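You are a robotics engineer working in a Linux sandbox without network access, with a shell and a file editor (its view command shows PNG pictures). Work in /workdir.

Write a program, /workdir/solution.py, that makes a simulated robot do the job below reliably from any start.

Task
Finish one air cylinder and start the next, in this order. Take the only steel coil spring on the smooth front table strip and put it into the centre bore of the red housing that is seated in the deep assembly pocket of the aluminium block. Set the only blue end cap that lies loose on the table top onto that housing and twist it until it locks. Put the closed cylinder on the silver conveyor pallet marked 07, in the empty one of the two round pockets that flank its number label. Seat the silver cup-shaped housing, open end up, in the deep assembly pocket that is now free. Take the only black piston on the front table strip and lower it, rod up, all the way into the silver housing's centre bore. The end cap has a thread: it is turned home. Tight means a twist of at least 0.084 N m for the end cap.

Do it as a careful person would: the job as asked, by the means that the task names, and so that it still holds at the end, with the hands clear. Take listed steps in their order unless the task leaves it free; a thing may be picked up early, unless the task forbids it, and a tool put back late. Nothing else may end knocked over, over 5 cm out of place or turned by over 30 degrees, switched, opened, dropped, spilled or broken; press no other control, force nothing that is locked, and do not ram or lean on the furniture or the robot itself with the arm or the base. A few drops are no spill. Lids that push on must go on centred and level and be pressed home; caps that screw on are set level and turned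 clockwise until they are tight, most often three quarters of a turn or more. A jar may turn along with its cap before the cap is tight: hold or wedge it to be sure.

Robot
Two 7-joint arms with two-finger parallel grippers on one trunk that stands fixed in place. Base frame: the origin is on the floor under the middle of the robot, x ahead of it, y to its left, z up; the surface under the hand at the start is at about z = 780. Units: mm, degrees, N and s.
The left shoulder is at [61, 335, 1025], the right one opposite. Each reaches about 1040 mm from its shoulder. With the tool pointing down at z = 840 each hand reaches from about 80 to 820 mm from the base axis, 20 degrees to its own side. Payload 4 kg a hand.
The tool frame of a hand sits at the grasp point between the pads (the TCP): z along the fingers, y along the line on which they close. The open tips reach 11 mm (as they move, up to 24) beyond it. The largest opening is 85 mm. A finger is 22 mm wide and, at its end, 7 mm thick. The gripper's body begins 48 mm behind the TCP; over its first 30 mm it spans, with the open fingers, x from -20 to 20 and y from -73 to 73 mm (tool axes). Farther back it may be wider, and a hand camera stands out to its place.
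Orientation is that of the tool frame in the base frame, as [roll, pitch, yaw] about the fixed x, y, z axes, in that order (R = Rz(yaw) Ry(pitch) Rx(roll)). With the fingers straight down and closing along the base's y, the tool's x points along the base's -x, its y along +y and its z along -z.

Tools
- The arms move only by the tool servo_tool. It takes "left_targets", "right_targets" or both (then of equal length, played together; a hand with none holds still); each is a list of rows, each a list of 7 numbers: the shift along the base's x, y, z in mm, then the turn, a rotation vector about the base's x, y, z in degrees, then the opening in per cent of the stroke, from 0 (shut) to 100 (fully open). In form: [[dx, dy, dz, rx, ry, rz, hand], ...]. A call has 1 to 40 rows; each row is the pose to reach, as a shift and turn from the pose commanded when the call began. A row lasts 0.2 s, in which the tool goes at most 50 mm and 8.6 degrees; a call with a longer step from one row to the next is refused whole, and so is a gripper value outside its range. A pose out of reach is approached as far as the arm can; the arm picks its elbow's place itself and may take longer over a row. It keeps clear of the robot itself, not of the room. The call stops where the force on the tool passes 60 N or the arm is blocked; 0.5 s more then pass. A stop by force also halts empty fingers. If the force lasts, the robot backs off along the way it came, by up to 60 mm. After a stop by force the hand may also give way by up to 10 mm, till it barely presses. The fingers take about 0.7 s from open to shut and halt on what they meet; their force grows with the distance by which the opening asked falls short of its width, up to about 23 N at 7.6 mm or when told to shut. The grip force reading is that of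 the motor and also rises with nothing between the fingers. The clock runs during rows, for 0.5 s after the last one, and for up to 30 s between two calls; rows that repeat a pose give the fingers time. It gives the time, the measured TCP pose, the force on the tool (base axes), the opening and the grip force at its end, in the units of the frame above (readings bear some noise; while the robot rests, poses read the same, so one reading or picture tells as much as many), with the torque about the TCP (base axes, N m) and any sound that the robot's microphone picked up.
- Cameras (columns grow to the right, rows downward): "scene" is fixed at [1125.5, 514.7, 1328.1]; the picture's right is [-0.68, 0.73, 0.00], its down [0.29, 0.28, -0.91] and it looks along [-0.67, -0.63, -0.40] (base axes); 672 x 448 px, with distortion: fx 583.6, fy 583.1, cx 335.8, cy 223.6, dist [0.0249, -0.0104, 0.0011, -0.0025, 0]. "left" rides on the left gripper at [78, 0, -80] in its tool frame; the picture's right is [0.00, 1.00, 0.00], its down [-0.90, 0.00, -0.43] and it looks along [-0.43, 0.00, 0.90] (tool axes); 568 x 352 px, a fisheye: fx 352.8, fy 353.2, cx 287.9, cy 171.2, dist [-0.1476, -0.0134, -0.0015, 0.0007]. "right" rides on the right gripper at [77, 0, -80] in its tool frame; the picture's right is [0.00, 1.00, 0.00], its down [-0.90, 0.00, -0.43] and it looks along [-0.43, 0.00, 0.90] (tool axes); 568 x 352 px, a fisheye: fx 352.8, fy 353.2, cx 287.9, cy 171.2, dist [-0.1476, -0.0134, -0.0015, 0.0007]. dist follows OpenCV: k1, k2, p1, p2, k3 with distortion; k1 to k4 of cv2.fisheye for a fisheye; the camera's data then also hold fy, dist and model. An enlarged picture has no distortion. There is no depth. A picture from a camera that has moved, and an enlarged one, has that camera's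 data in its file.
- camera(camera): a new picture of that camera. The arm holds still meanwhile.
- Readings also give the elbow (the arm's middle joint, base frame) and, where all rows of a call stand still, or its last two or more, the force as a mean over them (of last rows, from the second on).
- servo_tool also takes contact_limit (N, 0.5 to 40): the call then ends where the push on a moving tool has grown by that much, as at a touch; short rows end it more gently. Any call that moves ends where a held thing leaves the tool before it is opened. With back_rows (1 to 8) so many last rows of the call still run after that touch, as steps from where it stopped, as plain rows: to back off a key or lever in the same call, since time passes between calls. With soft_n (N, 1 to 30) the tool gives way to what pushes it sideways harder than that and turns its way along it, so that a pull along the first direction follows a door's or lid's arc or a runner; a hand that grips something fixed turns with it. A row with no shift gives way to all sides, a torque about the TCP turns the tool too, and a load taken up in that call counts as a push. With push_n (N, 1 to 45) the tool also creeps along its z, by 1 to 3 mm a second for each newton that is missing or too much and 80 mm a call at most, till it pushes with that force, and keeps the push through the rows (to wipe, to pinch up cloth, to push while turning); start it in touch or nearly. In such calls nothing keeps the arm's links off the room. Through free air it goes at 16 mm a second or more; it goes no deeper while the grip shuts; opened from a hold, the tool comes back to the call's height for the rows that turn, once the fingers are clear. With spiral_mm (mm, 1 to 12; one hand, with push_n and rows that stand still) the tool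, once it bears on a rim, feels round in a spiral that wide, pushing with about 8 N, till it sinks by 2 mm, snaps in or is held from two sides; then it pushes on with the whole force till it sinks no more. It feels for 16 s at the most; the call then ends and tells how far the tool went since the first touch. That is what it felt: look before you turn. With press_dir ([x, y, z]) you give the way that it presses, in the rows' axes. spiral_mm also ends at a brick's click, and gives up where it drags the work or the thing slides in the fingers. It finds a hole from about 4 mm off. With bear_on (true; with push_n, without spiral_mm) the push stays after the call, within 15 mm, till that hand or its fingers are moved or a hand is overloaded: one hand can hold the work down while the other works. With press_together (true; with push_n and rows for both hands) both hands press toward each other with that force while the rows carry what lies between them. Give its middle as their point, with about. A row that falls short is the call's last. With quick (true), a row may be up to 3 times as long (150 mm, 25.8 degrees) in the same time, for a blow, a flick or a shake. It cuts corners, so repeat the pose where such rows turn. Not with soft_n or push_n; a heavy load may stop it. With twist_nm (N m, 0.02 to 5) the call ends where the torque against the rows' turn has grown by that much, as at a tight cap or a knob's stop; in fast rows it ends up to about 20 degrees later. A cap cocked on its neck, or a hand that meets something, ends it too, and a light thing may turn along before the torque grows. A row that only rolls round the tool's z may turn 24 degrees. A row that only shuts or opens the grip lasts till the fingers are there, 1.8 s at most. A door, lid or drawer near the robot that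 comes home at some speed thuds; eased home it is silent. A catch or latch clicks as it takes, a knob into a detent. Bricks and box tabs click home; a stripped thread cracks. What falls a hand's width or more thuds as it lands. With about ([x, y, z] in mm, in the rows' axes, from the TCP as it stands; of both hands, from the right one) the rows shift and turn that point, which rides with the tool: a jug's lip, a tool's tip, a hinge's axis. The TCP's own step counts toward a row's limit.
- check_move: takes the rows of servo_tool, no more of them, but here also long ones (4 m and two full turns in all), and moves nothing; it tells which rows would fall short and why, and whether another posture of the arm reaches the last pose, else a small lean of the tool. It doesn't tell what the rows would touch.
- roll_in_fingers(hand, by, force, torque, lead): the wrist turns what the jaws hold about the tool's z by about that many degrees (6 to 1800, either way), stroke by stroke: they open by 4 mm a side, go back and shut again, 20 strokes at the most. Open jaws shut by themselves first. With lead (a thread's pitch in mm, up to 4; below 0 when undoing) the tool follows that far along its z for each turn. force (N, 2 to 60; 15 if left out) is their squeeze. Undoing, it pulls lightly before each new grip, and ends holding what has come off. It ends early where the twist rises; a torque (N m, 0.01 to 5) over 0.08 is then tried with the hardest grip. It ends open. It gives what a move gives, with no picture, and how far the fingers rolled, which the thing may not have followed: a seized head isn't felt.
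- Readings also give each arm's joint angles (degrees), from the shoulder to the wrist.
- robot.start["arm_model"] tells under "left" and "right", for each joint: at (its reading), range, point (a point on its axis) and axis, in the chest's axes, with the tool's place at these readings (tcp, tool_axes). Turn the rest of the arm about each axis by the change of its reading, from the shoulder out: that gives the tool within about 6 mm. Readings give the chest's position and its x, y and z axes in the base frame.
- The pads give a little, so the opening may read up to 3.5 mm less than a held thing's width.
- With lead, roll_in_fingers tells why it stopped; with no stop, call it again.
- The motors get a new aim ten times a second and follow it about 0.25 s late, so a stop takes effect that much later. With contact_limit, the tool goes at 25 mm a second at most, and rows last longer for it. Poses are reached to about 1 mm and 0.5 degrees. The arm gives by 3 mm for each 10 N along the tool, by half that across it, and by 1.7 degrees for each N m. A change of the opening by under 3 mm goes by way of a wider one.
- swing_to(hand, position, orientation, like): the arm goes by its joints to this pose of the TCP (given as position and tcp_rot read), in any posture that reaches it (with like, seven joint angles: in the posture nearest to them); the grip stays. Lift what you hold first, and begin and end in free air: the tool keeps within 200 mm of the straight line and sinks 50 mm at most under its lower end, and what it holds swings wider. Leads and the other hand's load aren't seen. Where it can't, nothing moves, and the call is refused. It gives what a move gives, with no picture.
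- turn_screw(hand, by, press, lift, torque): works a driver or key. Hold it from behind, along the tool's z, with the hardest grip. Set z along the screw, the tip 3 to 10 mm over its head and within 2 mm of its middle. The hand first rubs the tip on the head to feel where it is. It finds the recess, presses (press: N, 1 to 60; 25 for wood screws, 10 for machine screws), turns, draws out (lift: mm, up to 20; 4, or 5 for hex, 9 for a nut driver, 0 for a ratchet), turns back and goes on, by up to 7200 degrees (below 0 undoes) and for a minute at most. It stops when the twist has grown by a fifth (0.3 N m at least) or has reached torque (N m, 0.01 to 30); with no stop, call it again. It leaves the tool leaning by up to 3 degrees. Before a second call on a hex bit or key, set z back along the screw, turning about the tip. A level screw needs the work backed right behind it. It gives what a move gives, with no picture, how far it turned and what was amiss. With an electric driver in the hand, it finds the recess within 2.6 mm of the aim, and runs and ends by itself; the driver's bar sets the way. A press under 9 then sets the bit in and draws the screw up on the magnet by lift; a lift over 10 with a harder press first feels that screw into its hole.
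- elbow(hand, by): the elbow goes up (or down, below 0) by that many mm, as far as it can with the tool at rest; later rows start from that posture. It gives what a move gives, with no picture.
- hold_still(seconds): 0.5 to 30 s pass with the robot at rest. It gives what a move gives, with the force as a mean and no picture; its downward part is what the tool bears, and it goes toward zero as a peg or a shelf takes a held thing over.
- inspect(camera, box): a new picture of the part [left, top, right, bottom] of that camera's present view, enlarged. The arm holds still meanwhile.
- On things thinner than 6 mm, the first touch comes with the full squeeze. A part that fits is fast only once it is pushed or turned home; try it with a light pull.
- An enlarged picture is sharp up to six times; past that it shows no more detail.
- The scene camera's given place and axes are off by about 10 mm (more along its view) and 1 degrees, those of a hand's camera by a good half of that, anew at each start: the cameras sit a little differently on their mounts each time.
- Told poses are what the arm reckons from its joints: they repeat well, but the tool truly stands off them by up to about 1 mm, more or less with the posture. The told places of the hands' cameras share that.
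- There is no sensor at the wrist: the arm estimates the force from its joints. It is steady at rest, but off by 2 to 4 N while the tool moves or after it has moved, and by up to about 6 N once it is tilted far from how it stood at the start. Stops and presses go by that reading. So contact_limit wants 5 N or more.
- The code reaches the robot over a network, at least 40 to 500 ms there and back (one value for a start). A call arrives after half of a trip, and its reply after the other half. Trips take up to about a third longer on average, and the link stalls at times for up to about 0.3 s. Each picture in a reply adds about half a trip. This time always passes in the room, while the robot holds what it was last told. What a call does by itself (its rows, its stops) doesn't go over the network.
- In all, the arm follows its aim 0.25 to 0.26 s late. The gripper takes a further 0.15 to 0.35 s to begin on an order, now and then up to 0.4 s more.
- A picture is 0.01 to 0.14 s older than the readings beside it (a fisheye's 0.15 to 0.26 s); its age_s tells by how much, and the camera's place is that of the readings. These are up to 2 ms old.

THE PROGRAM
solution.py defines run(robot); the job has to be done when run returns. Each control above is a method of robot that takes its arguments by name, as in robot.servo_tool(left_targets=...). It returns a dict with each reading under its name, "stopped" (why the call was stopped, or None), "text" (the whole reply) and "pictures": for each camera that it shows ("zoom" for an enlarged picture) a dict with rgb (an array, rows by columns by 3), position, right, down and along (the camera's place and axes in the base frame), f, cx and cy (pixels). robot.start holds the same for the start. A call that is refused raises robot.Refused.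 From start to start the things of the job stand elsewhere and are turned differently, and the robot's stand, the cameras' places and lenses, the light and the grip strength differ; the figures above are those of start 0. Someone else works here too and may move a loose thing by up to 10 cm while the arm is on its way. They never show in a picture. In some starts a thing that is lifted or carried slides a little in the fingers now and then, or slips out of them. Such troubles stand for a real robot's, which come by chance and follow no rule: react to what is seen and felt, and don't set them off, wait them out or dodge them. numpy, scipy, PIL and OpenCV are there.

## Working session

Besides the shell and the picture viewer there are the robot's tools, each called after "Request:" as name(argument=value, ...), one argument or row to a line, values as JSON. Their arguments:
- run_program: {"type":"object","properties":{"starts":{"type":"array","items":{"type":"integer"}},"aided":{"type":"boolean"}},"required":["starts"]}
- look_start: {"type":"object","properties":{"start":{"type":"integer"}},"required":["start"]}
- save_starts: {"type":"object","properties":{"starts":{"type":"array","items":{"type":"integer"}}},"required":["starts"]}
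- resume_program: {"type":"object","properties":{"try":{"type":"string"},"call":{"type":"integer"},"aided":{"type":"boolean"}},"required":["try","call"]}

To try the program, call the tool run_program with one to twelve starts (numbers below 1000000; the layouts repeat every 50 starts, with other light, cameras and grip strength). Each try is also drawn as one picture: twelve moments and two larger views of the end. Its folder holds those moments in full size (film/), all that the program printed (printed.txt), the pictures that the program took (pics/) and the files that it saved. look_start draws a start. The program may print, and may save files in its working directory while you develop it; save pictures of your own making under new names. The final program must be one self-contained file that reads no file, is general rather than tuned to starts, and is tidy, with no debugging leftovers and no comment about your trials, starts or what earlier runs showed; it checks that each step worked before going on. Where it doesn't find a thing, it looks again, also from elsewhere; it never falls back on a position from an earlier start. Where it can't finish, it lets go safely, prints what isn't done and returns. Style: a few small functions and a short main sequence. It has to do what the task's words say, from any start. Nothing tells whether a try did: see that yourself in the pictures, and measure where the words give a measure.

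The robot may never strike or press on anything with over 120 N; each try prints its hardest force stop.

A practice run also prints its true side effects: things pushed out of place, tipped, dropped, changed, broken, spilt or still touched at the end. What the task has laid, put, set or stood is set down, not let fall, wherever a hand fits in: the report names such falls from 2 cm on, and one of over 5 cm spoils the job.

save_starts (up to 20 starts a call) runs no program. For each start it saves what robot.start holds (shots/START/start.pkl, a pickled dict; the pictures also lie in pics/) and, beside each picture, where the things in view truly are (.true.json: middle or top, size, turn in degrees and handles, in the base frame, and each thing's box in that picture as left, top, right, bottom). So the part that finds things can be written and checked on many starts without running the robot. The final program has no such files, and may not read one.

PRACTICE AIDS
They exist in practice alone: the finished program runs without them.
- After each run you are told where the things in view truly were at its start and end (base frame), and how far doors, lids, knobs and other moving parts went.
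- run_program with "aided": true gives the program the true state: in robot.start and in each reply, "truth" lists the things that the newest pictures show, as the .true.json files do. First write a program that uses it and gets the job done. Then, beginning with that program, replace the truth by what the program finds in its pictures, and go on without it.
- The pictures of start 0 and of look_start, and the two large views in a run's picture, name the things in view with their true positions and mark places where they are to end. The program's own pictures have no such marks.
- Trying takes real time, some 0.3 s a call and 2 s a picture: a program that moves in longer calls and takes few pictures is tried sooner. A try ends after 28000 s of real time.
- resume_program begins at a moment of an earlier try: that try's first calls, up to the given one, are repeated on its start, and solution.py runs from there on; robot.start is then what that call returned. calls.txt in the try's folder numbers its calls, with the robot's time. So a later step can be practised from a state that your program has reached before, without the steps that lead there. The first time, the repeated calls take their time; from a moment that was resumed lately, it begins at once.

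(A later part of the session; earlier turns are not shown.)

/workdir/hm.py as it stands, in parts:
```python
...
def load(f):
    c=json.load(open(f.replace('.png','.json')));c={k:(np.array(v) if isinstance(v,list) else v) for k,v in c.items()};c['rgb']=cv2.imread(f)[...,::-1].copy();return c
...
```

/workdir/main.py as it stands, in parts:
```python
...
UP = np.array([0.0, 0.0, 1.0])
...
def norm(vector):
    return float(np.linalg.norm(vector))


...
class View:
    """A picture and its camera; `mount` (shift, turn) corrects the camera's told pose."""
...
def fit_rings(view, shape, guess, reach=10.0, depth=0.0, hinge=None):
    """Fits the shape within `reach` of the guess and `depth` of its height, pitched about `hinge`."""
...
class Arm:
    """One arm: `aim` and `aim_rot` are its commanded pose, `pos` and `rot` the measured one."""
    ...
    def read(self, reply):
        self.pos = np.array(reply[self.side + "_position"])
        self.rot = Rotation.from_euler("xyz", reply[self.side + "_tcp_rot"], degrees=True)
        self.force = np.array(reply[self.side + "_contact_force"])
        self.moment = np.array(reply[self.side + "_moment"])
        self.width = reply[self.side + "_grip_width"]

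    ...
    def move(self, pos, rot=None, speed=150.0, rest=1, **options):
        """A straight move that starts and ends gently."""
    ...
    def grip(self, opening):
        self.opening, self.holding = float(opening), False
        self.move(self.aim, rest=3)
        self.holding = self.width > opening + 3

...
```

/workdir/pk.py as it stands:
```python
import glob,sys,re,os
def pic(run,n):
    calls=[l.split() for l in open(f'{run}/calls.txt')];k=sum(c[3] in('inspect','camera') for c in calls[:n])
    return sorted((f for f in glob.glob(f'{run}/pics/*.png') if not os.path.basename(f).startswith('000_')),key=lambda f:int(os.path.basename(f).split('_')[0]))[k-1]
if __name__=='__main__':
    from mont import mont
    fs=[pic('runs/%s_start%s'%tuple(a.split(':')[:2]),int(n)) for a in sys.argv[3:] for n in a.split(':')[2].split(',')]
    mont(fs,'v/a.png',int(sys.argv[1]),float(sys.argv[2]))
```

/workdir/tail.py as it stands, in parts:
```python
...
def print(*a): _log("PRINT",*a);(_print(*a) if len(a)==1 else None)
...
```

```bash
cd /workdir && cut -c1-230 runs/022_start7/log.txt
```

```text
[6 t20] find_mount left
[12 t27]   mount [ 3.73  2.19 -7.55 -0.   -0.15 -0.61] None
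[14 t35] find_pallet_pocket left
[18 t38]   fit#0 run/find_pallet_pocket POCKET pic 18 [782.  161.9 939.4] d [-3.3 -0.2 -2.6] pitch 0.0 q 0.82
[18 t38] triangulate left
[20 t43]   fit#1 find_pallet_pocket/triangulate POCKET pic 20 [782.  161.9 940.5] d [0.  0.  1.1] pitch 0.0 q 0.83
[22 t45]   fit#2 find_pallet_pocket/triangulate POCKET pic 22 [782.6 161.2 940.6] d [ 0.7 -0.7  1.2] pitch 0.0 q 0.81
[24 t47]   fit#3 find_pallet_pocket/triangulate POCKET pic 24 [782.8 161.9 940.5] d [0.9 0.  1.1] pitch 0.0 q 0.84
[26 t48]   fit#4 find_pallet_pocket/triangulate POCKET pic 26 [782.2 162.  940.6] d [0.2 0.1 1.2] pitch 0.0 q 0.83
[26 t48]   mount [ 3.86  2.29 -7.57  0.05 -0.24 -0.72] [781.7 162.4 942.3]
[28 t54] find_mount right
[34 t59]   mount [ 2.35 -0.98 -0.64  0.    0.16  0.54] None
[34 t59] find_red_housing right
[37 t63]   fit#5 find_red_housing/search RED_RIM pic 37 [ 795.2 -200.1  834. ] d [-1.8 -0.1  4. ] pitch 0.0 q 0.76
[39 t66]   fit#6 search/measure RED_RIM pic 39 [ 795.4 -201.3  833.7] d [ 0.2 -1.3 -0.3] pitch 0.0 q 0.78
[39 t66] triangulate right
[41 t69]   fit#7 find_red_housing/triangulate RED_RIM pic 41 [ 795.7 -200.7  834.1] d [0.3 0.6 0.4] pitch 0.0 q 0.79
[43 t70]   fit#8 find_red_housing/triangulate RED_RIM pic 43 [ 794.8 -201.4  833.2] d [-0.6 -0.1 -0.5] pitch 0.0 q 0.75
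[45 t73]   fit#9 find_red_housing/triangulate RED_RIM pic 45 [ 795.  -202.   834.7] d [-0.4 -0.7  1. ] pitch 0.0 q 0.77
[47 t74]   fit#10 find_red_housing/triangulate RED_RIM pic 47 [ 794.9 -201.7  833.1] d [-0.5 -0.3 -0.6] pitch 0.0 q 0.79
[47 t74]   mount [ 0.83 -2.22 -0.31 -0.63  0.79  0.34] [ 794.5 -202.   832.1]
[63 t93] find_part spring right
[66 t97]   fit#11 find_part/search COILS pic 66 [ 420.6 -120.1  797. ] d [-0.4 -1.1  0. ] pitch 0.0 q 0.38
[68 t99]   fit#12 search/measure COILS pic 68 [ 420.4 -119.6  797. ] d [-0.1  0.4  0. ] pitch 0.0 q 0.48
[68 t99] pick spring right
[69 t102]     grip (28.0,)  pos [ 377.5 -128.6  861.6] err [-0.3 -0.2 -0.4] F [ 1.3 -2.  -1.2] w 28.1 []
[71 t105]     lower (16.0,)  pos [ 416.  -120.3  812.7] err [-0.2  0.2  0.1] F [ 0.6 -2.  -0.3] w 28.1 ['coi 420,-120,788 y-90 t0']
[72 t107]     grip (7.0,)  pos [ 416.  -120.3  812.7] err [-0.2  0.2  0.1] F [ 0.6 -2.  -0.6] w 14.8 ['coi 420,-120,789 y-90 t0']
[72 t107] see_held spring right
[73 t107]   fit#13 pick/see_held COILS pic 73 [ 421.4 -118.8  800.4] d [1.  0.7 3.4] pitch -1.0 q 0.46
[73 t107]   held Fit(centre=array([-0.12788415, -0.47677762, 13.48575118]), pitch=-0.9869370589053933, quality=0.4598410874634283) ['coi 420,-120,789 y-90 t0'] [ 416.  -120.3  812.7]
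[74 t109] place spring right
[78 t118]   fit#14 place/measure RED_RIM pic 78 [ 794.5 -201.9  832.1] d [0.  0.1 0. ] pitch 0.0 q 0.78
[78 t118] see_held spring right
[79 t118]   fit#15 place/see_held COILS pic 79 [ 756.4 -208.7  883.4] d [0.2 0.5 2. ] pitch -0.3 q 0.47
[79 t118]   held Fit(centre=array([-1.4235825 , -0.48785427, 14.39662189]), pitch=-0.26001584991200377, quality=0.4686614592449128) ['coi 756,-209,873 y-90 t1'] [ 751.8 -210.1  897. ]
[80 t120] feel_in right
[83 t124]   felt True [-0.1 -0.1  0.6] [ 0.7 -0.7 -0.3] ['coi 794,-202,837 y-91 t0', 'cyl 794,-202,819 y-40 t0', 'pis 794,-202,820 y-90 t0']
[84 t125]     grip (22.0,)  pos [ 790.2 -202.8  859.8] err [ 0.1 -0.  -0.5] F [ 1.1 -0.4 -0.9] w 22.1 ['coi 794,-202,822 y-91 t0', 'cyl 794,-202,819 y-40 t0', 'pis 794,-202,820 y-90 t0']
[87 t128]   fit#16 put/measure COILS pic 87 [ 794.3 -201.7  831.8] d [-0.2  0.3  0.7] pitch 0.0 q 0.63
[87 t128] PRINT spring [-0.2  0.3  0.7]
[87 t128] find_part end cap right
[90 t130]   fit#17 find_part/search BLUE_DISC pic 90 [ 687.1 -270.   788.4] d [-0.9 -1.   0.4] pitch 0.0 q 0.84
[92 t132]   fit#18 search/measure BLUE_DISC pic 92 [ 687.6 -269.7  787.9] d [ 0.5  0.3 -0.4] pitch 0.0 q 0.91
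[92 t132] pick end cap right
[93 t134]     grip (53.0,)  pos [ 643.5 -274.9  853.5] err [-0.3 -0.3  0.2] F [ 2.3 -1.8  1.4] w 52.8 []
[95 t138]     lower (12.0,)  pos [ 683.9 -270.6  805.3] err [-0.2 -0.5 -0.6] F [ 1.7 -1.1  0.5] w 52.8 ['end 687,-270,784 y-90 t0']
[96 t140]     grip (32.0,)  pos [ 684.1 -270.4  806.4] err [-0.  -0.3  0.5] F [ 2.  -1.   0.5] w 39.6 ['end 688,-270,784 y-90 t0']
[96 t140] see_held end cap right
[97 t140]   fit#19 pick/see_held BLUE_DISC pic 97 [ 687.4 -269.5  785.8] d [-0.3  0.5 -2.2] pitch -3.8 q 0.82
[97 t140]   held Fit(centre=array([-5.62251855, -0.49348652, 20.11026191]), pitch=-3.793588775221117, quality=0.8174776781065011) ['end 688,-270,784 y-90 t0'] [ 684.1 -270.4  806.4]
[98 t142] place end cap right
[102 t147]   fit#20 place/measure RED_RIM pic 102 [ 794.6 -201.9  832.1] d [0.1 0.1 0. ] pitch 0.0 q 0.78
[102 t147] see_held end cap right
[103 t147]   fit#21 place/see_held BLUE_DISC pic 103 [ 755.4 -208.6  878.4] d [-0.   0.5 -0.3] pitch -1.2 q 0.78
[103 t147]   held Fit(centre=array([-4.57896144, -0.54599935, 18.5813863 ]), pitch=-1.2074561277458635, quality=0.7783332721064374) ['end 755,-209,875 y-86 t0'] [ 751.8 -209.8  897.2]
[104 t149] feel_in right
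[114 t161]   felt True [-0.1 -0.1  0.5] [ 0.8 -1.8  2.5] ['coi 793,-202,823 y-91 t1', 'cyl 794,-202,820 y-40 t1', 'end 794,-202,833 y-86 t1', 'pis 794,-202,821 y-90 t1']
[115 t162]     grip (47.0,)  pos [ 789.8 -203.   854.4] err [-0.1 -0.3 -0.5] F [ 0.6 -1.5  1.2] w 46.8 ['coi 793,-202,822 y-91 t0', 'cyl 794,-202,819 y-40 t0', 'end 794,-202,832 y-87 t0', 'pis 793,-202,820 y-90 t0']
[118 t165]   fit#22 put/measure BLUE_DISC pic 118 [ 793.5 -201.6  836.3] d [-1.   0.4 -0.1] pitch 0.0 q 0.92
[118 t165] PRINT end cap [-1.   0.4 -0.1]
[118 t165] twist_cap right
[119 t167]     grip (28.0,)  pos [ 751.9 -209.7  901.1] err [ 0.2  0.1 -0.3] F [ 1.5 -0.2  0.7] w 27.6 []
[133 t180] PRINT 15.0 [-2.7 -0.6 15.2] [ 2.1  3.1 -0.4]
[146 t191] PRINT twist [0.14] [0.11]
[160 t203] PRINT 15.0 [-0.7 -2.1 15. ] [ 1.8  3.1 -0.4]
[173 t215] PRINT twist [0.14 0.16] [0.11 0.1 ]
[187 t229] PRINT 32.0 [ 2.5 -3.7 31.6] [ 6.8  2.5 -1. ]
[188 t231]   !! stopped in row 6 (right hand): the held thing left the tool; the commanded pose is now the measured one ["right joints allow a turn about the tool's z of: [160.0, -240.0]", 'stopped in row 6 (right hand): the held 
[201 t241] PRINT twist [0.14 0.16 0.16] [0.11 0.1  0.07]
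[215 t255] PRINT 32.4 [ 1.2 -4.3 30.7] [ 7.8  0.8 -1.6]
[216 t257]   !! stopped in row 6 (right hand): the held thing left the tool; the commanded pose is now the measured one ["right joints allow a turn about the tool's z of: [160.0, -240.0]", 'stopped in row 6 (right hand): the held 
[229 t267] PRINT twist [0.14 0.16 0.16 0.15] [0.11 0.1  0.07 0.08]
[243 t281] PRINT 33.7 [ 1.9 -5.3 33.1] [ 7.8  0.2 -1.8]
[244 t283]   !! stopped in row 7 (right hand): the held thing left the tool; the commanded pose is now the measured one ["right joints allow a turn about the tool's z of: [160.0, -240.0]", 'stopped in row 7 (right hand): the held 
[257 t294] PRINT twist [0.14 0.16 0.16 0.15 0.17] [0.11 0.1  0.07 0.08 0.09]
[271 t309] PRINT 32.6 [-0.8 -5.4 30.9] [ 7.1  2.1 -1.3]
[272 t311]   !! stopped in row 7 (right hand): the held thing left the tool; the commanded pose is now the measured one ["right joints allow a turn about the tool's z of: [160.0, -240.0]", 'stopped in row 7 (right hand): the held 
[285 t322] PRINT twist [0.14 0.16 0.16 0.15 0.17 0.12] [0.11 0.1  0.07 0.08 0.09 0.13]
[299 t335] PRINT 33.699999999999996 [ 2.6 -1.9 31.5] [ 7.7  2.  -0.7]
[300 t337]   !! stopped in row 6 (right hand): the held thing left the tool; the commanded pose is now the measured one ["right joints allow a turn about the tool's z of: [160.0, -240.0]", 'stopped in row 6 (right hand): the held 
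[313 t347] PRINT twist [0.14 0.16 0.16 0.15 0.17 0.12 0.26] [0.11 0.1  0.07 0.08 0.09 0.13 0.08]
[327 t362] PRINT 34.19999999999999 [-2.8 -5.9 34.9] [ 6.5  2.7 -1.2]
[328 t364]   !! stopped in row 7 (right hand): the held thing left the tool; the commanded pose is now the measured one ["right joints allow a turn about the tool's z of: [160.0, -240.0]", 'stopped in row 7 (right hand): the held 
[341 t374] PRINT twist [0.14 0.16 0.16 0.15 0.17 0.12 0.26 0.31] [0.11 0.1  0.07 0.08 0.09 0.13 0.08 0.13]
[341 t374] PRINT the end cap doesn't get tight
[347 t388]   fit#23 put/measure BLUE_DISC pic 347 [ 795.  -201.5  837. ] d [1.5 0.1 0.6] pitch 0.0 q 0.91
[347 t388] pick closed cylinder left
[348 t390]     grip (53.0,)  pos [ 731.4 -156.5  895.3] err [-0.1 -0.3 -0.6] F [0.5 0.7 0.7] w 53.2 []
[350 t394]     lower (18.5,)  pos [ 784.  -193.6  845.8] err [ 0.4 -0.4 -0.5] F [0.6 0.8 2.5] w 53.2 ['coi 794,-201,822 y-1 t0', 'cyl 794,-201,819 y50 t0', 'end 794,-201,832 y-56 t0', 'pis 794,-201,820 y0 t0']
[351 t396]     grip (32.0,)  pos [ 783.9 -193.7  846.1] err [ 0.3 -0.5 -0.2] F [-0.1  0.4  1.9] w 40.0 ['coi 794,-201,822 y-1 t0', 'cyl 795,-201,819 y49 t0', 'end 795,-201,832 y-56 t0', 'pis 794,-201,820 y0 t0']
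[351 t396] see_held closed cylinder left
[352 t396]   fit#24 pick/see_held BLUE_DISC pic 352 [ 795.3 -201.4  837.3] d [0.4 0.3 0.4] pitch -0.3 q 0.83
[352 t396]   held Fit(centre=array([ 2.12024294, -0.4936129 , 16.16905763]), pitch=-0.25914959775412627, quality=0.8261844632031998) ['coi 794,-201,822 y-1 t0', 'cyl 795,-201,819 y49 t0', 'end 795,-201,832 y-56 t0', 'pis 794,-201,
[353 t397] place closed cylinder left
[357 t407]   fit#25 place/measure POCKET pic 357 [781.  163.7 942.3] d [-0.6  1.3  0. ] pitch 0.0 q 0.53
[357 t407] see_held closed cylinder left
[358 t407]   fit#26 place/see_held BLUE_DISC pic 358 [732.7 201.4 991.4] d [ 0.5 -0.  -1. ] pitch 1.7 q 0.87
[358 t407]   held Fit(centre=array([ 1.22019155, -0.32527816, 17.26211715]), pitch=1.729094428938839, quality=0.8676649865950758) ['coi 732,202,979 y-4 t0', 'cyl 732,202,976 y47 t0', 'end 732,202,988 y-59 t0', 'pis 732,202,977 y-3
[359 t410] feel_in left
[361 t412]   felt True [ 0.1 -0.3  1.7] [0.3 2.5 5.7] ['coi 781,164,956 y-4 t0', 'cyl 781,164,953 y47 t0', 'end 781,164,965 y-59 t0', 'pis 781,164,953 y-3 t0']
[362 t414]     grip (47.0,)  pos [770.7 171.8 976.6] err [ 0.3 -0.5 -0.2] F [-0.1  1.2  2.1] w 46.8 ['coi 782,163,951 y-5 t0', 'cyl 781,163,948 y45 t0', 'end 781,163,961 y-61 t0', 'pis 782,163,949 y-5 t0']
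[365 t417]   fit#27 put/measure BLUE_DISC pic 365 [782.1 162.1 965.4] d [ 0.4 -0.4 -2.2] pitch 0.0 q 0.92
[365 t417] PRINT closed cylinder [ 0.4 -0.4 -2.2]
[367 t423] find_part silver housing right
[370 t426]   fit#28 find_part/search SILVER_RIM pic 370 [ 408.6 -182.9  805.7] d [-0.4  0.1  0.7] pitch 0.0 q 0.51
[372 t429]   fit#29 search/measure SILVER_RIM pic 372 [ 408.8 -183.3  805. ] d [ 0.2 -0.4 -0.7] pitch 0.0 q 0.60
[372 t429] pick silver housing right
[373 t431]     grip (53.0,)  pos [ 367.1 -170.7  870.6] err [ 0.3 -0.1 -0.1] F [ 0.6 -1.3  1.3] w 52.8 []
[375 t434]     lower (15.0,)  pos [ 405.9 -182.6  820.6] err [ 0.5 -0.3  0.6] F [ 2.3 -2.   2. ] w 52.8 ['cyl 409,-183,792 y-49 t0']
[376 t436]     grip (32.0,)  pos [ 405.9 -182.7  820.7] err [ 0.5 -0.4  0.7] F [ 1.7 -2.1  5.9] w 40.0 ['cyl 409,-184,792 y-49 t0']
[376 t436] see_held silver housing right
[377 t436]   fit#30 pick/see_held SILVER_RIM pic 377 [ 409.  -183.5  804.3] d [ 0.2  0.1 -0.6] pitch -1.5 q 0.39
[377 t436]   held Fit(centre=array([-4.03768684, -0.13243293, 16.17172976]), pitch=-1.5230795174189729, quality=0.389258618936422) ['cyl 409,-184,792 y-49 t0'] [ 405.9 -182.7  820.7]
[378 t438] place silver housing right
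[382 t447]   fit#31 place/measure POCKET pic 382 [ 794.3 -201.9  820.1] d [-0.2  0.1  0. ] pitch 0.0 q 0.66
[382 t447] see_held silver housing right
[383 t447]   fit#32 place/see_held SILVER_RIM pic 383 [ 755.8 -208.8  869.5] d [ 1.   0.3 -0.1] pitch -5.2 q 0.40
[383 t447]   held Fit(centre=array([-3.01571389, -0.08566556, 16.00685565]), pitch=-5.193107284781839, quality=0.400333124728958) ['cyl 755,-209,857 y-22 t0'] [ 751.8 -209.6  885.3]
[384 t449] feel_in right
[387 t453]   felt True [ 0.5 -0.4  0.1] [ 1.1 -1.3  1.5] ['cyl 795,-202,820 y-22 t0']
[388 t455]     grip (47.0,)  pos [ 791.9 -202.9  848. ] err [ 0.5 -0.4  0.2] F [ 0.9 -1.1  2. ] w 46.8 ['cyl 795,-202,819 y-22 t0']
[391 t457]   fit#33 put/measure SILVER_RIM pic 391 [ 795.2 -201.9  831.4] d [ 0.7  0.1 -0.7] pitch 0.0 q 0.64
[391 t457] PRINT silver housing [ 0.7  0.1 -0.7]
[391 t457] find_part piston right
[395 t462]   fit#34 find_part/search BLACK_DISC pic 395 [ 402.3 -289.9  801. ] d [-0.7  1.1  0. ] pitch 0.0 q 0.49
[398 t466]   fit#35 search/measure BLACK_DISC pic 398 [ 402.4 -291.3  801. ] d [ 0.1 -1.3  0. ] pitch 0.0 q 0.80
[401 t470]   fit#36 find_part/search BLACK_DISC pic 401 [ 592.5 -196.2  801. ] d [-9.5 -1.2  0. ] pitch 0.0 q 0.20
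[402 t470]   fit#37 find_part/search BLACK_DISC pic 402 [ 620. -280.  801.] d [-7. -5.  0.] pitch 0.0 q 0.25
[405 t473]   fit#38 find_part/search BLACK_DISC pic 405 [ 402.  -291.2  801. ] d [-1.  -0.2  0. ] pitch 0.0 q 0.85
[407 t475]   fit#39 search/measure BLACK_DISC pic 407 [ 402.4 -291.2  801. ] d [ 0.4 -0.   0. ] pitch 0.0 q 0.84
[407 t475] pick piston right
[408 t477]     grip (21.0,)  pos [ 370.2 -262.5  866. ] err [ 0.3 -0.8  0. ] F [ 2.3 -1.8  0.9] w 20.8 []
[410 t480]     lower (15.0,)  pos [ 399.2 -288.8  818.4] err [-0.  -0.5  0.7] F [ 2.5 -3.4  1.1] w 20.8 ['pis 403,-291,790 y-66 t0']
[411 t482]     grip (0.0,)  pos [ 399.4 -288.4  818. ] err [ 0.2 -0.1  0.3] F [ 3.  -3.5  2.3] w 7.9 ['pis 403,-292,791 y-66 t1']
[411 t482] see_held piston right
[412 t482]   fit#40 pick/see_held BLACK_DISC pic 412 [ 403.7 -296.2  798.3] d [ 1.3 -5.  -2.7] pitch -13.4 q 0.21
[412 t482]   held Fit(centre=array([-0.69376592,  2.84395327, 21.44800064]), pitch=-13.395875171659842, quality=0.21384898265289518) ['pis 403,-292,791 y-66 t1'] [ 399.4 -288.4  818. ]
[413 t484] place piston right
[417 t493]   fit#41 place/measure SILVER_RIM pic 417 [ 795.1 -201.8  832.1] d [0.6 0.2 0. ] pitch 0.0 q 0.61
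[417 t493] see_held piston right
[418 t493]   fit#42 place/see_held BLACK_DISC pic 418 [ 757.7 -208.8  885.9] d [2.3 1.  5.3] pitch -1.2 q 0.29
[418 t493]   held Fit(centre=array([ 0.98300443, -0.53589357, 13.31268794]), pitch=-1.2472602959256012, quality=0.28833563041007) ['pis 756,-210,870 y-13 t1'] [ 751.4 -210.4  897.6]
[419 t495] feel_in right
[425 t502]   felt True [ 0.4 -0.4  0.4] [ 1.9 -2.6  1.6] ['cyl 795,-202,819 y-22 t0', 'pis 796,-202,834 y-14 t1']
[426 t504]     grip (15.0,)  pos [ 791.1 -202.5  861.1] err [ 0.4 -0.4  0.5] F [ 2.  -2.9  1.5] w 14.4 ['cyl 795,-202,819 y-22 t0', 'pis 796,-202,820 y-21 t0']
[429 t507]   fit#43 put/measure BLACK_DISC pic 429 [ 795.2 -202.   834.1] d [ 0.7 -0.   2.9] pitch 0.0 q 0.71
[429 t507] PRINT piston None
```

```bash
cd /workdir && for s in 1 8; do echo == $s; grep -E "PRINT (twist|[0-9])" runs/022_start$s/log.txt | cut -c1-200 | tail -9; done; echo; echo == 5; sed -n '/pick end cap/,$p' runs/022_start5/log.txt | cut -c1-230 | head -20; echo == 1;  sed -n '/pick closed/,$p' runs/022_start1/log.txt | cut -c1-230 | head -20; echo == 8; sed -n '/find_part piston/,$p' runs/022_start8/log.txt | cut -c1-160 | head -14
```

```text
== 1
[127 t209] PRINT 15.0 [-5.7 -3.1 15.2] [ 0.3  3.3 -0.3]
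[140 t224] PRINT twist [0.08] [-0.03]
[154 t240] PRINT 15.0 [-0.7 -0.8 13.9] [ 2.1  3.3 -0.1]
[167 t254] PRINT twist [0.08 0.11] [-0.03  0.1 ]
[181 t272] PRINT 33.1 [-15.   -9.2  32.3] [ 1.5 -0.8 -1.2]
[195 t288] PRINT twist [0.08 0.11 0.18] [-0.03  0.1   0.01]
[209 t304] PRINT 32.8 [-0.9 -3.3 27.9] [ 6.4  2.1 -0.8]
[223 t320] PRINT twist [0.08 0.11 0.18 0.16] [-0.03  0.1   0.01  0.03]
== 8
[129 t173] PRINT 15.0 [-3.8 -3.  14.4] [-0.1  3.5 -0.7]
[142 t184] PRINT twist [0.22] [0.22]
[156 t196] PRINT 15.0 [-0.2 -3.8 14.1] [ 1.1  3.6 -0.6]
[169 t207] PRINT twist [0.22 0.31] [0.22 0.13]
[183 t220] PRINT 32.9 [ 1.8 -4.4 27.8] [ 6.9  2.7 -1.7]
[197 t232] PRINT twist [0.22 0.31 0.34] [0.22 0.13 0.19]
[211 t246] PRINT 35 [-0.6 -4.9 30.1] [ 7.5  2.1 -1.9]
[225 t260] PRINT twist [0.22 0.31 0.34 0.32] [0.22 0.13 0.19 0.2 ]

== 5
[95 t138] pick end cap right
[96 t140]     grip (53.0,)  pos [ 643.2 -180.9  851.4] err [-0.5  0.6  0.2] F [ 0.6 -0.7  0.8] w 52.8 []
[98 t143]     lower (12.0,)  pos [ 682.2 -170.9  804.4] err [-0.7  0.1 -0.2] F [ 1.  -0.5  1.3] w 52.8 ['end 687,-170,784 y-90 t0']
[99 t145]     grip (32.0,)  pos [ 682.8 -170.9  804.9] err [-0.1  0.1  0.3] F [0.3 0.5 1.6] w 39.6 ['end 688,-169,784 y-90 t0']
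[99 t145] see_held end cap right
[100 t145]   fit#19 pick/see_held BLUE_DISC pic 100 [ 686.8 -169.5  787.4] d [0.5 0.5 0.8] pitch 0.3 q 0.79
[100 t145]   held Fit(centre=array([-3.57718105, -0.3444373 , 17.61958914]), pitch=0.2923221332163411, quality=0.789198833916296) ['end 688,-169,784 y-90 t0'] [ 682.8 -170.9  804.9]
[101 t147] place end cap right
[105 t152]   fit#20 place/measure RED_RIM pic 105 [ 793.6 -101.9  830.3] d [0.1 0.2 0. ] pitch 0.0 q 0.80
[105 t152] see_held end cap right
[106 t152]   fit#21 place/see_held BLUE_DISC pic 106 [ 755.8 -113.6  877.9] d [0.7 0.8 0.9] pitch -3.1 q 0.81
[106 t152]   held Fit(centre=array([-3.26506168, -0.58939532, 17.68072785]), pitch=-3.0578310322375044, quality=0.8064752480900815) ['end 756,-114,875 y-85 t2'] [ 751.7 -115.6  895.3]
[107 t154] feel_in right
[139 t190]   felt False [0.8 0.4 3.2] [0.9 0.2 4.3] ['coi 794,-104,823 y-119 t1', 'cyl 795,-103,820 y-41 t1', 'end 795,-103,836 y-85 t2', 'pis 794,-103,820 y-91 t1']
[139 t190] Traceback (most recent call last):
  File "solution.py", line 658, in run
    try: _run(robot)
         ~~~~^^^^^^^
  File "solution.py", line 582, in run
    cap = put(right, CAP, rim, CYLINDER.height - HOUSING.height)
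== 1
[229 t336] pick closed cylinder left
[230 t339]     grip (53.0,)  pos [ 780.2 -111.6  895.8] err [0.4 0.2 0.5] F [ 0.9  0.9 -0.8] w 53.1 []
[232 t343]     lower (18.5,)  pos [ 832.2 -143.3  844.7] err [0.1 0.3 0.1] F [1.7 0.8 2. ] w 53.1 ['coi 846,-150,822 y-85 t0', 'cyl 844,-152,819 y-173 t0', 'end 844,-152,832 y80 t0', 'pis 845,-151,820 y137 t0']
[233 t345]     grip (32.0,)  pos [ 832.1 -143.3  844.6] err [0.  0.3 0. ] F [1.6 1.8 1.1] w 40.0 ['coi 846,-150,822 y-85 t0', 'cyl 844,-151,820 y-172 t0', 'end 844,-151,832 y80 t0', 'pis 845,-151,820 y137 t0']
[233 t345] see_held closed cylinder left
[234 t345]   fit#24 pick/see_held BLUE_DISC pic 234 [ 844.6 -150.9  835.3] d [ 0.4 -0.1  0.1] pitch -0.2 q 0.84
[234 t345]   held Fit(centre=array([ 2.33349083, -0.14321781, 17.15276242]), pitch=-0.20828518708977334, quality=0.8446564544207219) ['coi 846,-150,822 y-85 t0', 'cyl 844,-151,820 y-172 t0', 'end 844,-151,832 y80 t0', 'pis 845,-15
[235 t347] place closed cylinder left
[239 t358]   fit#25 place/measure POCKET pic 239 [831.3 213.4 939. ] d [-0.3 -0.4  0. ] pitch 0.0 q 0.74
[239 t358] see_held closed cylinder left
[240 t358]   fit#26 place/see_held BLUE_DISC pic 240 [780.1 248.3 988.2] d [ 0.6 -0.4 -1.2] pitch 1.6 q 0.87
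[240 t358]   held Fit(centre=array([ 1.5828125 ,  0.00964411, 18.24928499]), pitch=1.62022732006414, quality=0.871746909958269) ['coi 782,250,977 y-87 t0', 'cyl 780,248,973 y-175 t0', 'end 780,248,986 y78 t0', 'pis 780,249,974 y13
[241 t362] feel_in left
[273 t404]   felt False [0.1 0.5 5.1] [-0.1  3.8  6.6] ['coi 831,214,955 y-88 t3', 'cyl 829,213,953 y-175 t3', 'end 830,212,965 y78 t3', 'pis 830,213,953 y134 t3']
[273 t404] Traceback (most recent call last):
  File "solution.py", line 658, in run
    try: _run(robot)
         ~~~~^^^^^^^
  File "solution.py", line 585, in run
    put(left, CYLINDER, pallet, CYLINDER.height - PALLET_POCKET_DEPTH, top=cap)
== 8
[283 t352] find_part piston right
[287 t356]   fit#34 find_part/search BLACK_DISC pic 287 [ 437.9 -200.1  801. ] d [-0.1 -1.1  0. ] pitch 0.0 q 0.57
[289 t358]   fit#35 search/measure BLACK_DISC pic 289 [ 437.9 -199.3  801. ] d [-0.   0.8  0. ] pitch 0.0 q 0.51
[291 t360]   fit#36 find_part/search BLACK_DISC pic 291 [ 622.4 -262.5  801. ] d [-7.6  2.5  0. ] pitch 0.0 q 0.28
[292 t360]   fit#37 find_part/search BLACK_DISC pic 292 [ 580.5 -217.   801. ] d [-2.5  4.   0. ] pitch 0.0 q 0.27
[295 t364]   fit#38 find_part/search BLACK_DISC pic 295 [ 437.7 -199.6  801. ] d [-1.3  0.4  0. ] pitch 0.0 q 0.60
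[297 t366]   fit#39 search/measure BLACK_DISC pic 297 [ 437.9 -199.2  801. ] d [0.2 0.4 0. ] pitch 0.0 q 0.60
[299 t368]   fit#40 find_part/search BLACK_DISC pic 299 [ 620.5 -110.6  801. ] d [-1.5 -2.6  0. ] pitch 0.0 q 0.37
[300 t368]   fit#41 find_part/search BLACK_DISC pic 300 [ 586.9 -173.8  801. ] d [0.9 0.2 0. ] pitch 0.0 q 0.19
[303 t372]   fit#42 find_part/search BLACK_DISC pic 303 [ 438.1 -198.5  801. ] d [-0.9 -0.5  0. ] pitch 0.0 q 0.55
[306 t376]   fit#43 search/measure BLACK_DISC pic 306 [ 437.9 -199.2  801. ] d [-0.1 -0.8  0. ] pitch 0.0 q 0.57
[309 t380]   fit#44 find_part/search BLACK_DISC pic 309 [602.9 -80.4 801. ] d [-0.1 -2.4  0. ] pitch 0.0 q 0.21
[310 t380]   fit#45 find_part/search BLACK_DISC pic 310 [ 622.8 -184.9  801. ] d [-3.2 -5.9  0. ] pitch 0.0 q 0.29
[313 t384]   fit#46 find_part/search BLACK_DISC pic 313 [ 436.  -198.7  801. ] d [-1.   0.3  0. ] pitch 0.0 q 0.50
```

View /workdir/start0/pics/000_scene.png

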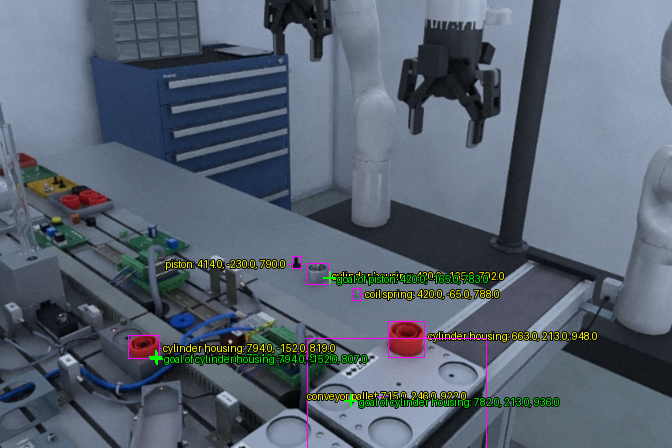

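```bash
cd /workdir && python3 pk.py 4 0.45 022:8:289,297 022:7:407,429,87,68 022:1:239,240 && python3 -c "
from PIL import Image
print(Image.open('v/a.png').size)"; sed -n '241,275p' runs/022_start1/calls.txt | cut -c1-200
```

```text
(1024, 512)
241 361.6 s servo_tool
242 363.2 s servo_tool
243 364.6 s servo_tool
244 365.8 s servo_tool
245 367.2 s servo_tool
246 368.4 s servo_tool
247 369.9 s servo_tool
248 371.1 s servo_tool
249 372.5 s servo_tool
250 373.7 s servo_tool
251 375.1 s servo_tool
252 376.3 s servo_tool
253 377.8 s servo_tool
254 379.0 s servo_tool
255 380.4 s servo_tool
256 381.7 s servo_tool
257 383.1 s servo_tool
258 384.4 s servo_tool
259 385.8 s servo_tool
260 387.0 s servo_tool
261 388.4 s servo_tool
262 389.7 s servo_tool
263 391.1 s servo_tool
264 392.3 s servo_tool
265 393.7 s servo_tool
266 394.9 s servo_tool
267 396.3 s servo_tool
268 397.6 s servo_tool
269 399.0 s servo_tool
270 400.2 s servo_tool
271 401.6 s servo_tool
272 403.0 s servo_tool
273 404.4 s servo_tool
274 406.9 s servo_tool
275 408.3 s servo_tool
```

View /workdir/v/a.png

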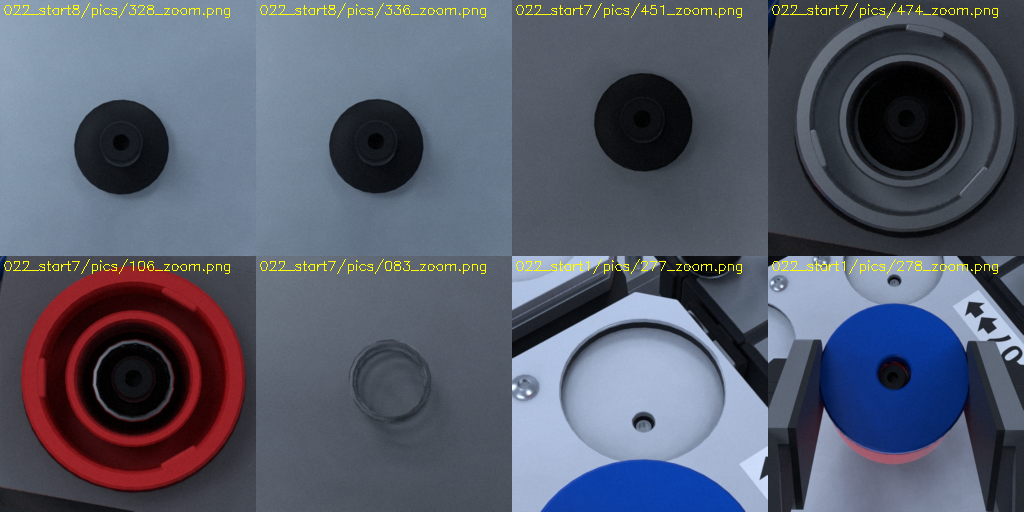

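```bash
cd /workdir && for s in 0 1 4 5 7 8 9 11; do echo == $s; grep -E "  mount" runs/022_start$s/log.txt | grep -v None | cut -c1-200; done; python3 - <<'E'
import json,glob
for s in range(20):
    try: t=json.load(open(glob.glob(f'shots/{s}/pics/*scene.true.json')[0]))
    except Exception as e: print(s,e); continue
    t=t if isinstance(t,list) else t.get('things',t)
    print(s,[(x['name'][:6],x.get('size')) for x in t if x['name'] in('piston','coil spring','end cap')][:4])
E
```

```text
== 0
[26 t50]   mount [-3.72  7.76  2.45  0.09 -0.44 -0.17] [781.1 212.9 939.6]
[47 t77]   mount [-3.32  8.28 -1.19 -0.12 -0.38 -0.05] [ 793.9 -152.4  832.3]
== 1
[26 t56]   mount [-1.67  9.45 -2.15  0.68 -0.07 -0.38] [831.6 213.7 939. ]
[48 t90]   mount [-5.2  -1.51 -2.6   0.03  0.07 -0.02] [ 844.4 -152.6  831.5]
== 4
[26 t49]   mount [-4.21  2.38 -2.82 -0.06  0.   -0.01] [781.9 263.1 939.9]
[47 t75]   mount [ 3.47 -0.77 -2.6  -0.06  0.38  0.36] [ 794.6 -102.4  832. ]
== 5
[26 t49]   mount [-0.07 -1.3   9.84 -0.52 -0.21 -0.43] [782.1 262.6 940.3]
[48 t77]   mount [ 1.79 -1.76  1.37 -1.13  0.43  0.1 ] [ 793.5 -102.1  830.3]
== 7
[26 t48]   mount [ 3.86  2.29 -7.57  0.05 -0.24 -0.72] [781.7 162.4 942.3]
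[47 t74]   mount [ 0.83 -2.22 -0.31 -0.63  0.79  0.34] [ 794.5 -202.   832.1]
== 8
[26 t48]   mount [-2.71 -3.84 -2.8   0.12  0.43  0.43] [782.  262.2 939.3]
[47 t74]   mount [-0.82  4.02 -8.49  0.71  0.07  0.05] [ 794.7 -102.6  831.8]
== 9
[26 t48]   mount [-0.55 -6.16 10.19 -0.29 -0.09  0.37] [780.9 212.7 940. ]
[47 t75]   mount [ 1.64  4.81 -5.83 -0.8  -0.23 -0.31] [ 794.5 -153.   832.9]
== 11
[26 t54]   mount [-2.78 -4.28 -1.79 -0.63  0.01  0.7 ] [782.4 212.5 938.9]
[47 t85]   mount [-2.85  3.36 -0.28  0.43 -0.31 -0.1 ] [ 794.8 -153.   832.3]
0 [('coil s', [15.0, 15.0, 17.0]), ('piston', [19.0, 19.0, 21.0])]
1 [('coil s', [15.0, 15.0, 17.0]), ('piston', [19.0, 19.0, 21.0])]
2 [('coil s', [15.0, 15.0, 17.0]), ('piston', [19.0, 19.0, 21.0])]
3 [('coil s', [15.0, 15.0, 17.0]), ('piston', [19.0, 19.0, 21.0])]
4 [('coil s', [15.0, 15.0, 17.0]), ('piston', [19.0, 19.0, 21.0])]
5 [('coil s', [15.0, 15.0, 17.0]), ('piston', [19.0, 19.0, 21.0])]
6 [('coil s', [15.0, 15.0, 17.0]), ('piston', [19.0, 19.0, 21.0])]
7 [('coil s', [15.0, 15.0, 17.0]), ('piston', [19.0, 19.0, 21.0])]
8 [('coil s', [15.0, 15.0, 17.0]), ('piston', [19.0, 19.0, 21.0])]
9 [('coil s', [15.0, 15.0, 17.0]), ('piston', [19.0, 19.0, 21.0]), ('end ca', [40.0, 40.0, 8.0])]
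10 [('coil s', [15.0, 15.0, 17.0]), ('piston', [19.0, 19.0, 21.0])]
11 [('coil s', [15.0, 15.0, 17.0]), ('piston', [19.0, 19.0, 21.0])]
12 [('coil s', [15.0, 15.0, 17.0]), ('piston', [19.0, 19.0, 21.0])]
13 [('coil s', [15.0, 15.0, 17.0]), ('piston', [19.0, 19.0, 21.0])]
14 [('coil s', [15.0, 15.0, 17.0]), ('piston', [19.0, 19.0, 21.0])]
15 [('coil s', [15.0, 15.0, 17.0]), ('piston', [19.0, 19.0, 21.0])]
16 [('coil s', [15.0, 15.0, 17.0]), ('piston', [19.0, 19.0, 21.0])]
17 [('coil s', [15.0, 15.0, 17.0]), ('piston', [19.0, 19.0, 21.0])]
18 [('coil s', [15.0, 15.0, 17.0]), ('piston', [19.0, 19.0, 21.0])]
19 [('coil s', [15.0, 15.0, 17.0]), ('piston', [19.0, 19.0, 21.0])]
```

```bash
cd /workdir && cat > ld.py <<'E'
import pickle,numpy as np,cv2
from pk import pic
import main as M
np.set_printoptions(suppress=True,linewidth=200,precision=2,legacy='1.25')
def fits(run): return pickle.load(open(f'runs/{run}/fits.pkl','rb'))
def view(run,f):
    d=dict(f['data']);d['rgb']=cv2.imread(pic('runs/'+run,f['pic']))[...,::-1];return M.View(d,f['mount'])
E
python3 - <<'E'
from ld import *
for run,ks in (('022_start8',(34,35,39)),('022_start7',(34,35,39,43))):
    F=fits(run)
    for k in ks:
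        f=F[k];v=view(run,f)
        g=M.fit_rings(v,M.BLACK_DISC,f['guess'],depth=10.)
        print(run,k,f['fit'][0],f['fit'][2],'->',g.centre,g.quality,v.eye,v.data['f'],v.data['rgb'].shape,[t['centre'] for t in f['truth'] if t['name']=='piston'])
E
```

```text
022_start8 34 [ 437.95 -200.08  801.  ] 0.5733626449517809 -> [ 436.88 -197.04  812.91] 0.8991793286410299 [ 414.82 -132.65 1089.14] 2118.9 (568, 568, 3) [[437.0, -200.0, 790.0], [782.0, 263.0, 949.0]]
022_start8 35 [ 437.94 -199.26  801.  ] 0.5119309924651004 -> [ 437.37 -199.24  805.87] 0.9251842355011983 [ 426.96 -198.13  979.53] 2118.9 (568, 568, 3) [[437.0, -200.0, 790.0]]
022_start8 39 [ 437.87 -199.19  801.  ] 0.5970355176240698 -> [ 437.42 -199.15  805.13] 0.9225487625836221 [ 426.65 -197.6   979.72] 2118.9 (568, 568, 3) [[437.0, -200.0, 790.0]]
022_start7 34 [ 402.27 -289.93  801.  ] 0.49112266415873745 -> [ 402.99 -283.02  816.25] 0.5925729154845165 [ 418.93 -132.06 1082.1 ] 2037.4 (568, 568, 3) [[403.0, -291.0, 790.0]]
022_start7 35 [ 402.38 -291.27  801.  ] 0.7954150691550844 -> [ 402.21 -291.19  804.58] 0.9095090049831291 [ 396.67 -287.63  972.09] 2118.9 (568, 568, 3) [[403.0, -291.0, 790.0]]
022_start7 39 [ 402.37 -291.19  801.  ] 0.841979282842627 -> [ 402.23 -291.13  804.35] 0.9111796601201606 [ 396.77 -288.42  971.19] 2118.9 (568, 568, 3) [[403.0, -291.0, 790.0]]
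022_start7 43 [ 795.23 -202.05  834.07] 0.7125277678493834 -> [ 795.23 -202.05  834.07] 0.7125277678493834 [ 788.74 -203.42 1001.9 ] 2118.9 (568, 568, 3) [[796.0, -202.0, 820.0]]
```

```bash
cd /workdir && grep -l spiral_mm *.py runs/*/*.py 2>/dev/null; grep -n "spiral" *.py | head; ls runs/020_start6 runs/021_start6; grep -n -iE "felt|spiral|!!" runs/020_start6/log.txt runs/021_start6/log.txt runs/019_start6/log.txt | cut -c1-250 | head -20
```

```text
runs/020_start6:
calls.txt
film
film.png
pics
printed.txt
solution.py

runs/021_start6:
calls.txt
film
film.png
pics
printed.txt
solution.py
runs/019_start6/log.txt:38:[66 t89]   felt True [-0.1  0.2 -0.4] [ 1.5 -0.8  1.8] ['coi 795,-152,834 y-142 t0', 'cyl 794,-152,819 y-40 t0', 'pis 794,-152,820 y-90 t0']
runs/019_start6/log.txt:58:[91 t118]   felt True [0.1 0.2 0.4] [0.5 0.8 3. ] ['coi 794,-150,822 y-139 t0', 'cyl 795,-152,819 y-40 t0', 'end 795,-152,834 y-87 t0', 'pis 795,-151,820 y-90 t0']
runs/019_start6/log.txt:65:[111 t141]   !! stopped in row 4 (right hand): the held thing left the tool; the commanded pose is now the measured one ["right joints allow a turn about the tool's z of: [170.0, -230.0]", 'stopped in row 4 (right hand): th
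runs/019_start6/log.txt:67:[127 t158]   !! stopped in row 4 (right hand): the held thing left the tool; the commanded pose is now the measured one ["right joints allow a turn about the tool's z of: [170.0, -230.0]", 'stopped in row 4 (right hand): th
runs/019_start6/log.txt:70:[158 t193]   !! stopped in row 4 (right hand): the held thing left the tool; the commanded pose is now the measured one ["right joints allow a turn about the tool's z of: [170.0, -230.0]", 'stopped in row 4 (right hand): th
runs/019_start6/log.txt:72:[174 t211]   !! stopped in row 4 (right hand): the held thing left the tool; the commanded pose is now the measured one ["right joints allow a turn about the tool's z of: [170.0, -230.0]", 'stopped in row 4 (right hand): th
runs/019_start6/log.txt:74:[190 t229]   !! stopped in row 5 (right hand): the held thing left the tool; the commanded pose is now the measured one ["right joints allow a turn about the tool's z of: [170.0, -230.0]", 'stopped in row 5 (right hand): th
runs/019_start6/log.txt:76:[206 t247]   !! stopped in row 5 (right hand): the held thing left the tool; the commanded pose is now the measured one ["right joints allow a turn about the tool's z of: [170.0, -230.0]", 'stopped in row 5 (right hand): th
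runs/019_start6/log.txt:78:[222 t265]   !! stopped in row 5 (right hand): the held thing left the tool; the commanded pose is now the measured one ["right joints allow a turn about the tool's z of: [170.0, -230.0]", 'stopped in row 5 (right hand): thgrep: runs/020_start6/log.txt: No such file or directory
grep: runs/021_start6/log.txt: No such file or directory
```

```bash
cd /workdir && cat > ex10.py <<'E'

def run(robot):
    np.set_printoptions(suppress=True, linewidth=200, legacy='1.25')
    side='left' if robot.start['left_grip_width']<45 else 'right'
    a=Arm(robot,side,25);a.opening=32.0
    def near():
        r=robot.camera(camera=side)
        return ['%s %d,%d,%d y%d t%d'%(t['name'][:3],*t['centre'],t['yaw'],t['tilt']) for t in r['truth'] if 'centre' in t and 'tilt' in t and t['name'] in('end cap','cylinder housing') and norm((np.array(t['centre'])-a.pos)[:2])<30]
    print(a.pos,near())
    r=robot.servo_tool(**{side+'_targets':[[0,0,0,0,0,0,32/85*100]]*3},push_n=8,spiral_mm=4,press_dir=[0,0,-1]);a.read(r)
    print([l for l in r['text'].split('\n') if not l.startswith(('left_','right_','chest'))],r['stopped'])
    print(a.pos,a.force,near())
    a.aim=a.pos;a.grip(47);a.move(a.aim+30*UP);print(near())
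E
cat main.py ex10.py > solution.py
```

```text
(no output)
```

Request:
resume_program(
  try="022_start5",
  call=108,
  aided=true,
)

```text
start 5: the program ran to its end; ended at 178 s after 6 calls; force stops 0; side effects: none; picture: runs/023_start5/film.png
truly, at the start (base frame, mm): coil spring middle [420.0, -13.0, 788.0], turned -90.0 degrees; housing in block top [794.0, -102.0, 810.0], turned -90.0 degrees; cylinder housing middle [794.0, -102.0, 819.0], turned -40.0 degrees; rear right pocket of pallet seven top [782.0, 263.0, 936.0], turned -90.0 degrees; cylinder housing middle [420.0, -113.0, 792.0], turned -90.0 degrees; deep assembly pocket top [794.0, -102.0, 807.0], turned -90.0 degrees; piston middle [416.0, -186.0, 790.0], turned -47.0 degrees; housing silver top [420.0, -113.0, 783.0], turned 159.0 degrees; cylinder housing middle [663.0, 263.0, 948.0], turned -35.0 degrees; relay middle [542.0, -423.0, 791.0], turned -87.0 degrees
truly, at the end (base frame, mm): coil spring middle [796.0, -103.0, 822.0], turned -118.0 degrees; housing in block top [795.0, -102.0, 810.0], turned -89.0 degrees; cylinder housing middle [795.0, -102.0, 819.0], turned -39.0 degrees; rear right pocket of pallet seven top [782.0, 263.0, 936.0], turned -90.0 degrees; cylinder housing middle [420.0, -113.0, 792.0], turned -90.0 degrees; deep assembly pocket top [794.0, -102.0, 807.0], turned -90.0 degrees; piston middle [416.0, -186.0, 790.0], turned -47.0 degrees; housing silver top [420.0, -113.0, 783.0], turned 159.0 degrees; end cap middle [795.0, -102.0, 832.0], turned -84.0 degrees; piston middle [796.0, -102.0, 820.0], turned -89.0 degrees; duct cover middle [747.0, -24.0, 809.0], turned -90.0 degrees; coil spring middle [834.0, -282.0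, 806.0], turned -90.0 degrees; spring slide middle [834.0, -324.0, 796.0], slid to 0.0 (shut 0.0, open 80.0); coil spring middle [834.0, -362.0, 813.0], turned -90.0 degrees; duct cover middle [747.0, -374.0, 809.0], turned -90.0 degrees; plate clamp knob middle [903.0, 136.0, 793.0], turned to 0.0 degrees (shut 0.0, open 360.0)
truly, parts that move: conveyor clamp knob turns from 0 (shut) to 360 (open) degrees: 0 at the start, 0 to 0 on the way, 0 at the end; plate clamp knob turns from 0 (shut) to 360 (open) degrees: 0 at the start, 0 to 0 on the way, 0 at the end; spring slide slides from 0 (shut) to 80 (open) mm: 0 at the start, 0 to 0 on the way, 0 at the end
[ 790.3 -102.8  858.9] ['cyl 794,-102,819 y-40 t0', 'end 795,-101,839 y-85 t2']
['time_s: 173.9', "right joints allow a turn about the tool's z of: [200.0, -200.0]", 'the right tool went since the first touch: [0.0, -0.9, -3.6]'] None
[ 790.7 -103.3  852.9] [-3.5  1.9 10.2] ['cyl 795,-102,819 y-39 t0', 'end 796,-102,832 y-84 t0']
['cyl 795,-102,819 y-39 t0', 'end 795,-102,832 y-84 t0']
```

Request:
resume_program(
  try="022_start1",
  call=242,
  aided=true,
)

```text
start 1: the program ran to its end; ended at 386 s after 6 calls; force stops 0; side effects: none; picture: runs/024_start1/film.png
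truly, at the start (base frame, mm): coil spring middle [472.0, -44.0, 788.0], turned 65.0 degrees; housing in block top [844.0, -152.0, 810.0], turned -90.0 degrees; cylinder housing middle [844.0, -152.0, 819.0], turned -40.0 degrees; rear right pocket of pallet seven top [832.0, 213.0, 936.0], turned -90.0 degrees; cylinder housing middle [466.0, -136.0, 792.0], turned -121.0 degrees; deep assembly pocket top [844.0, -152.0, 807.0], turned -90.0 degrees; piston middle [462.0, -231.0, 790.0], turned -99.0 degrees; housing silver top [466.0, -136.0, 783.0], turned 128.0 degrees; cylinder housing middle [713.0, 213.0, 948.0], turned -35.0 degrees
truly, at the end (base frame, mm): housing in block top [831.0, 214.0, 939.0], turned 138.0 degrees; cylinder housing middle [831.0, 214.0, 948.0], turned -172.0 degrees; rear right pocket of pallet seven top [832.0, 214.0, 936.0], turned -90.0 degrees; cylinder housing middle [466.0, -136.0, 792.0], turned -121.0 degrees; deep assembly pocket top [844.0, -152.0, 807.0], turned -90.0 degrees; piston middle [462.0, -231.0, 790.0], turned -99.0 degrees; housing silver top [466.0, -136.0, 783.0], turned 128.0 degrees; end cap middle [831.0, 214.0, 961.0], turned 81.0 degrees; piston middle [831.0, 213.0, 949.0], turned 137.0 degrees; conveyor pallet middle [765.0, 247.0, 922.0], turned -90.0 degrees; cylinder housing middle [713.0, 214.0, 948.0], turned -35.0 degrees; conveyor pallet middle [949.0, 246.0, 922.0], turned -90.0 degrees; conveyor clamp knob middle [916.0, 138.0, 792.0], turned to 0.0 degrees (shut 0.0, open 360.0); plate clamp knob middle [953.0, 86.0, 793.0], turned to 0.0 degrees (shut 0.0, open 360.0); relay middle [592.0, -473.0, 791.0], turned -87.0 degrees; duct cover middle [797.0, -74.0, 809.0], turned -90.0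 degrees
truly, parts that move: conveyor clamp knob turns from 0 (shut) to 360 (open) degrees: 0 at the start, 0 to 0 on the way, 0 at the end; plate clamp knob turns from 0 (shut) to 360 (open) degrees: 0 at the start, 0 to 0 on the way, 0 at the end; spring slide slides from 0 (shut) to 80 (open) mm: 0 at the start, 0 to 0 on the way, 0 at the end; outer left cupboard door turns from 0 (shut) to 100 (open) degrees: 0 at the start, 0 to 0 on the way, 0 at the end
[819.8 221.9 980.5] ['cyl 830,215,954 y-175 t3', 'end 830,214,967 y78 t3']
['time_s: 381.3', "left joints allow a turn about the tool's z of: [190.0, -260.0]", 'the left tool went since the first touch: [-0.2, -1.5, -4.3]'] None
[819.6 220.2 974. ] [6.2 6.1 5.9] ['cyl 831,213,949 y-171 t1', 'end 831,213,961 y82 t1']
['cyl 831,214,948 y-172 t0', 'end 831,214,961 y81 t0']
```

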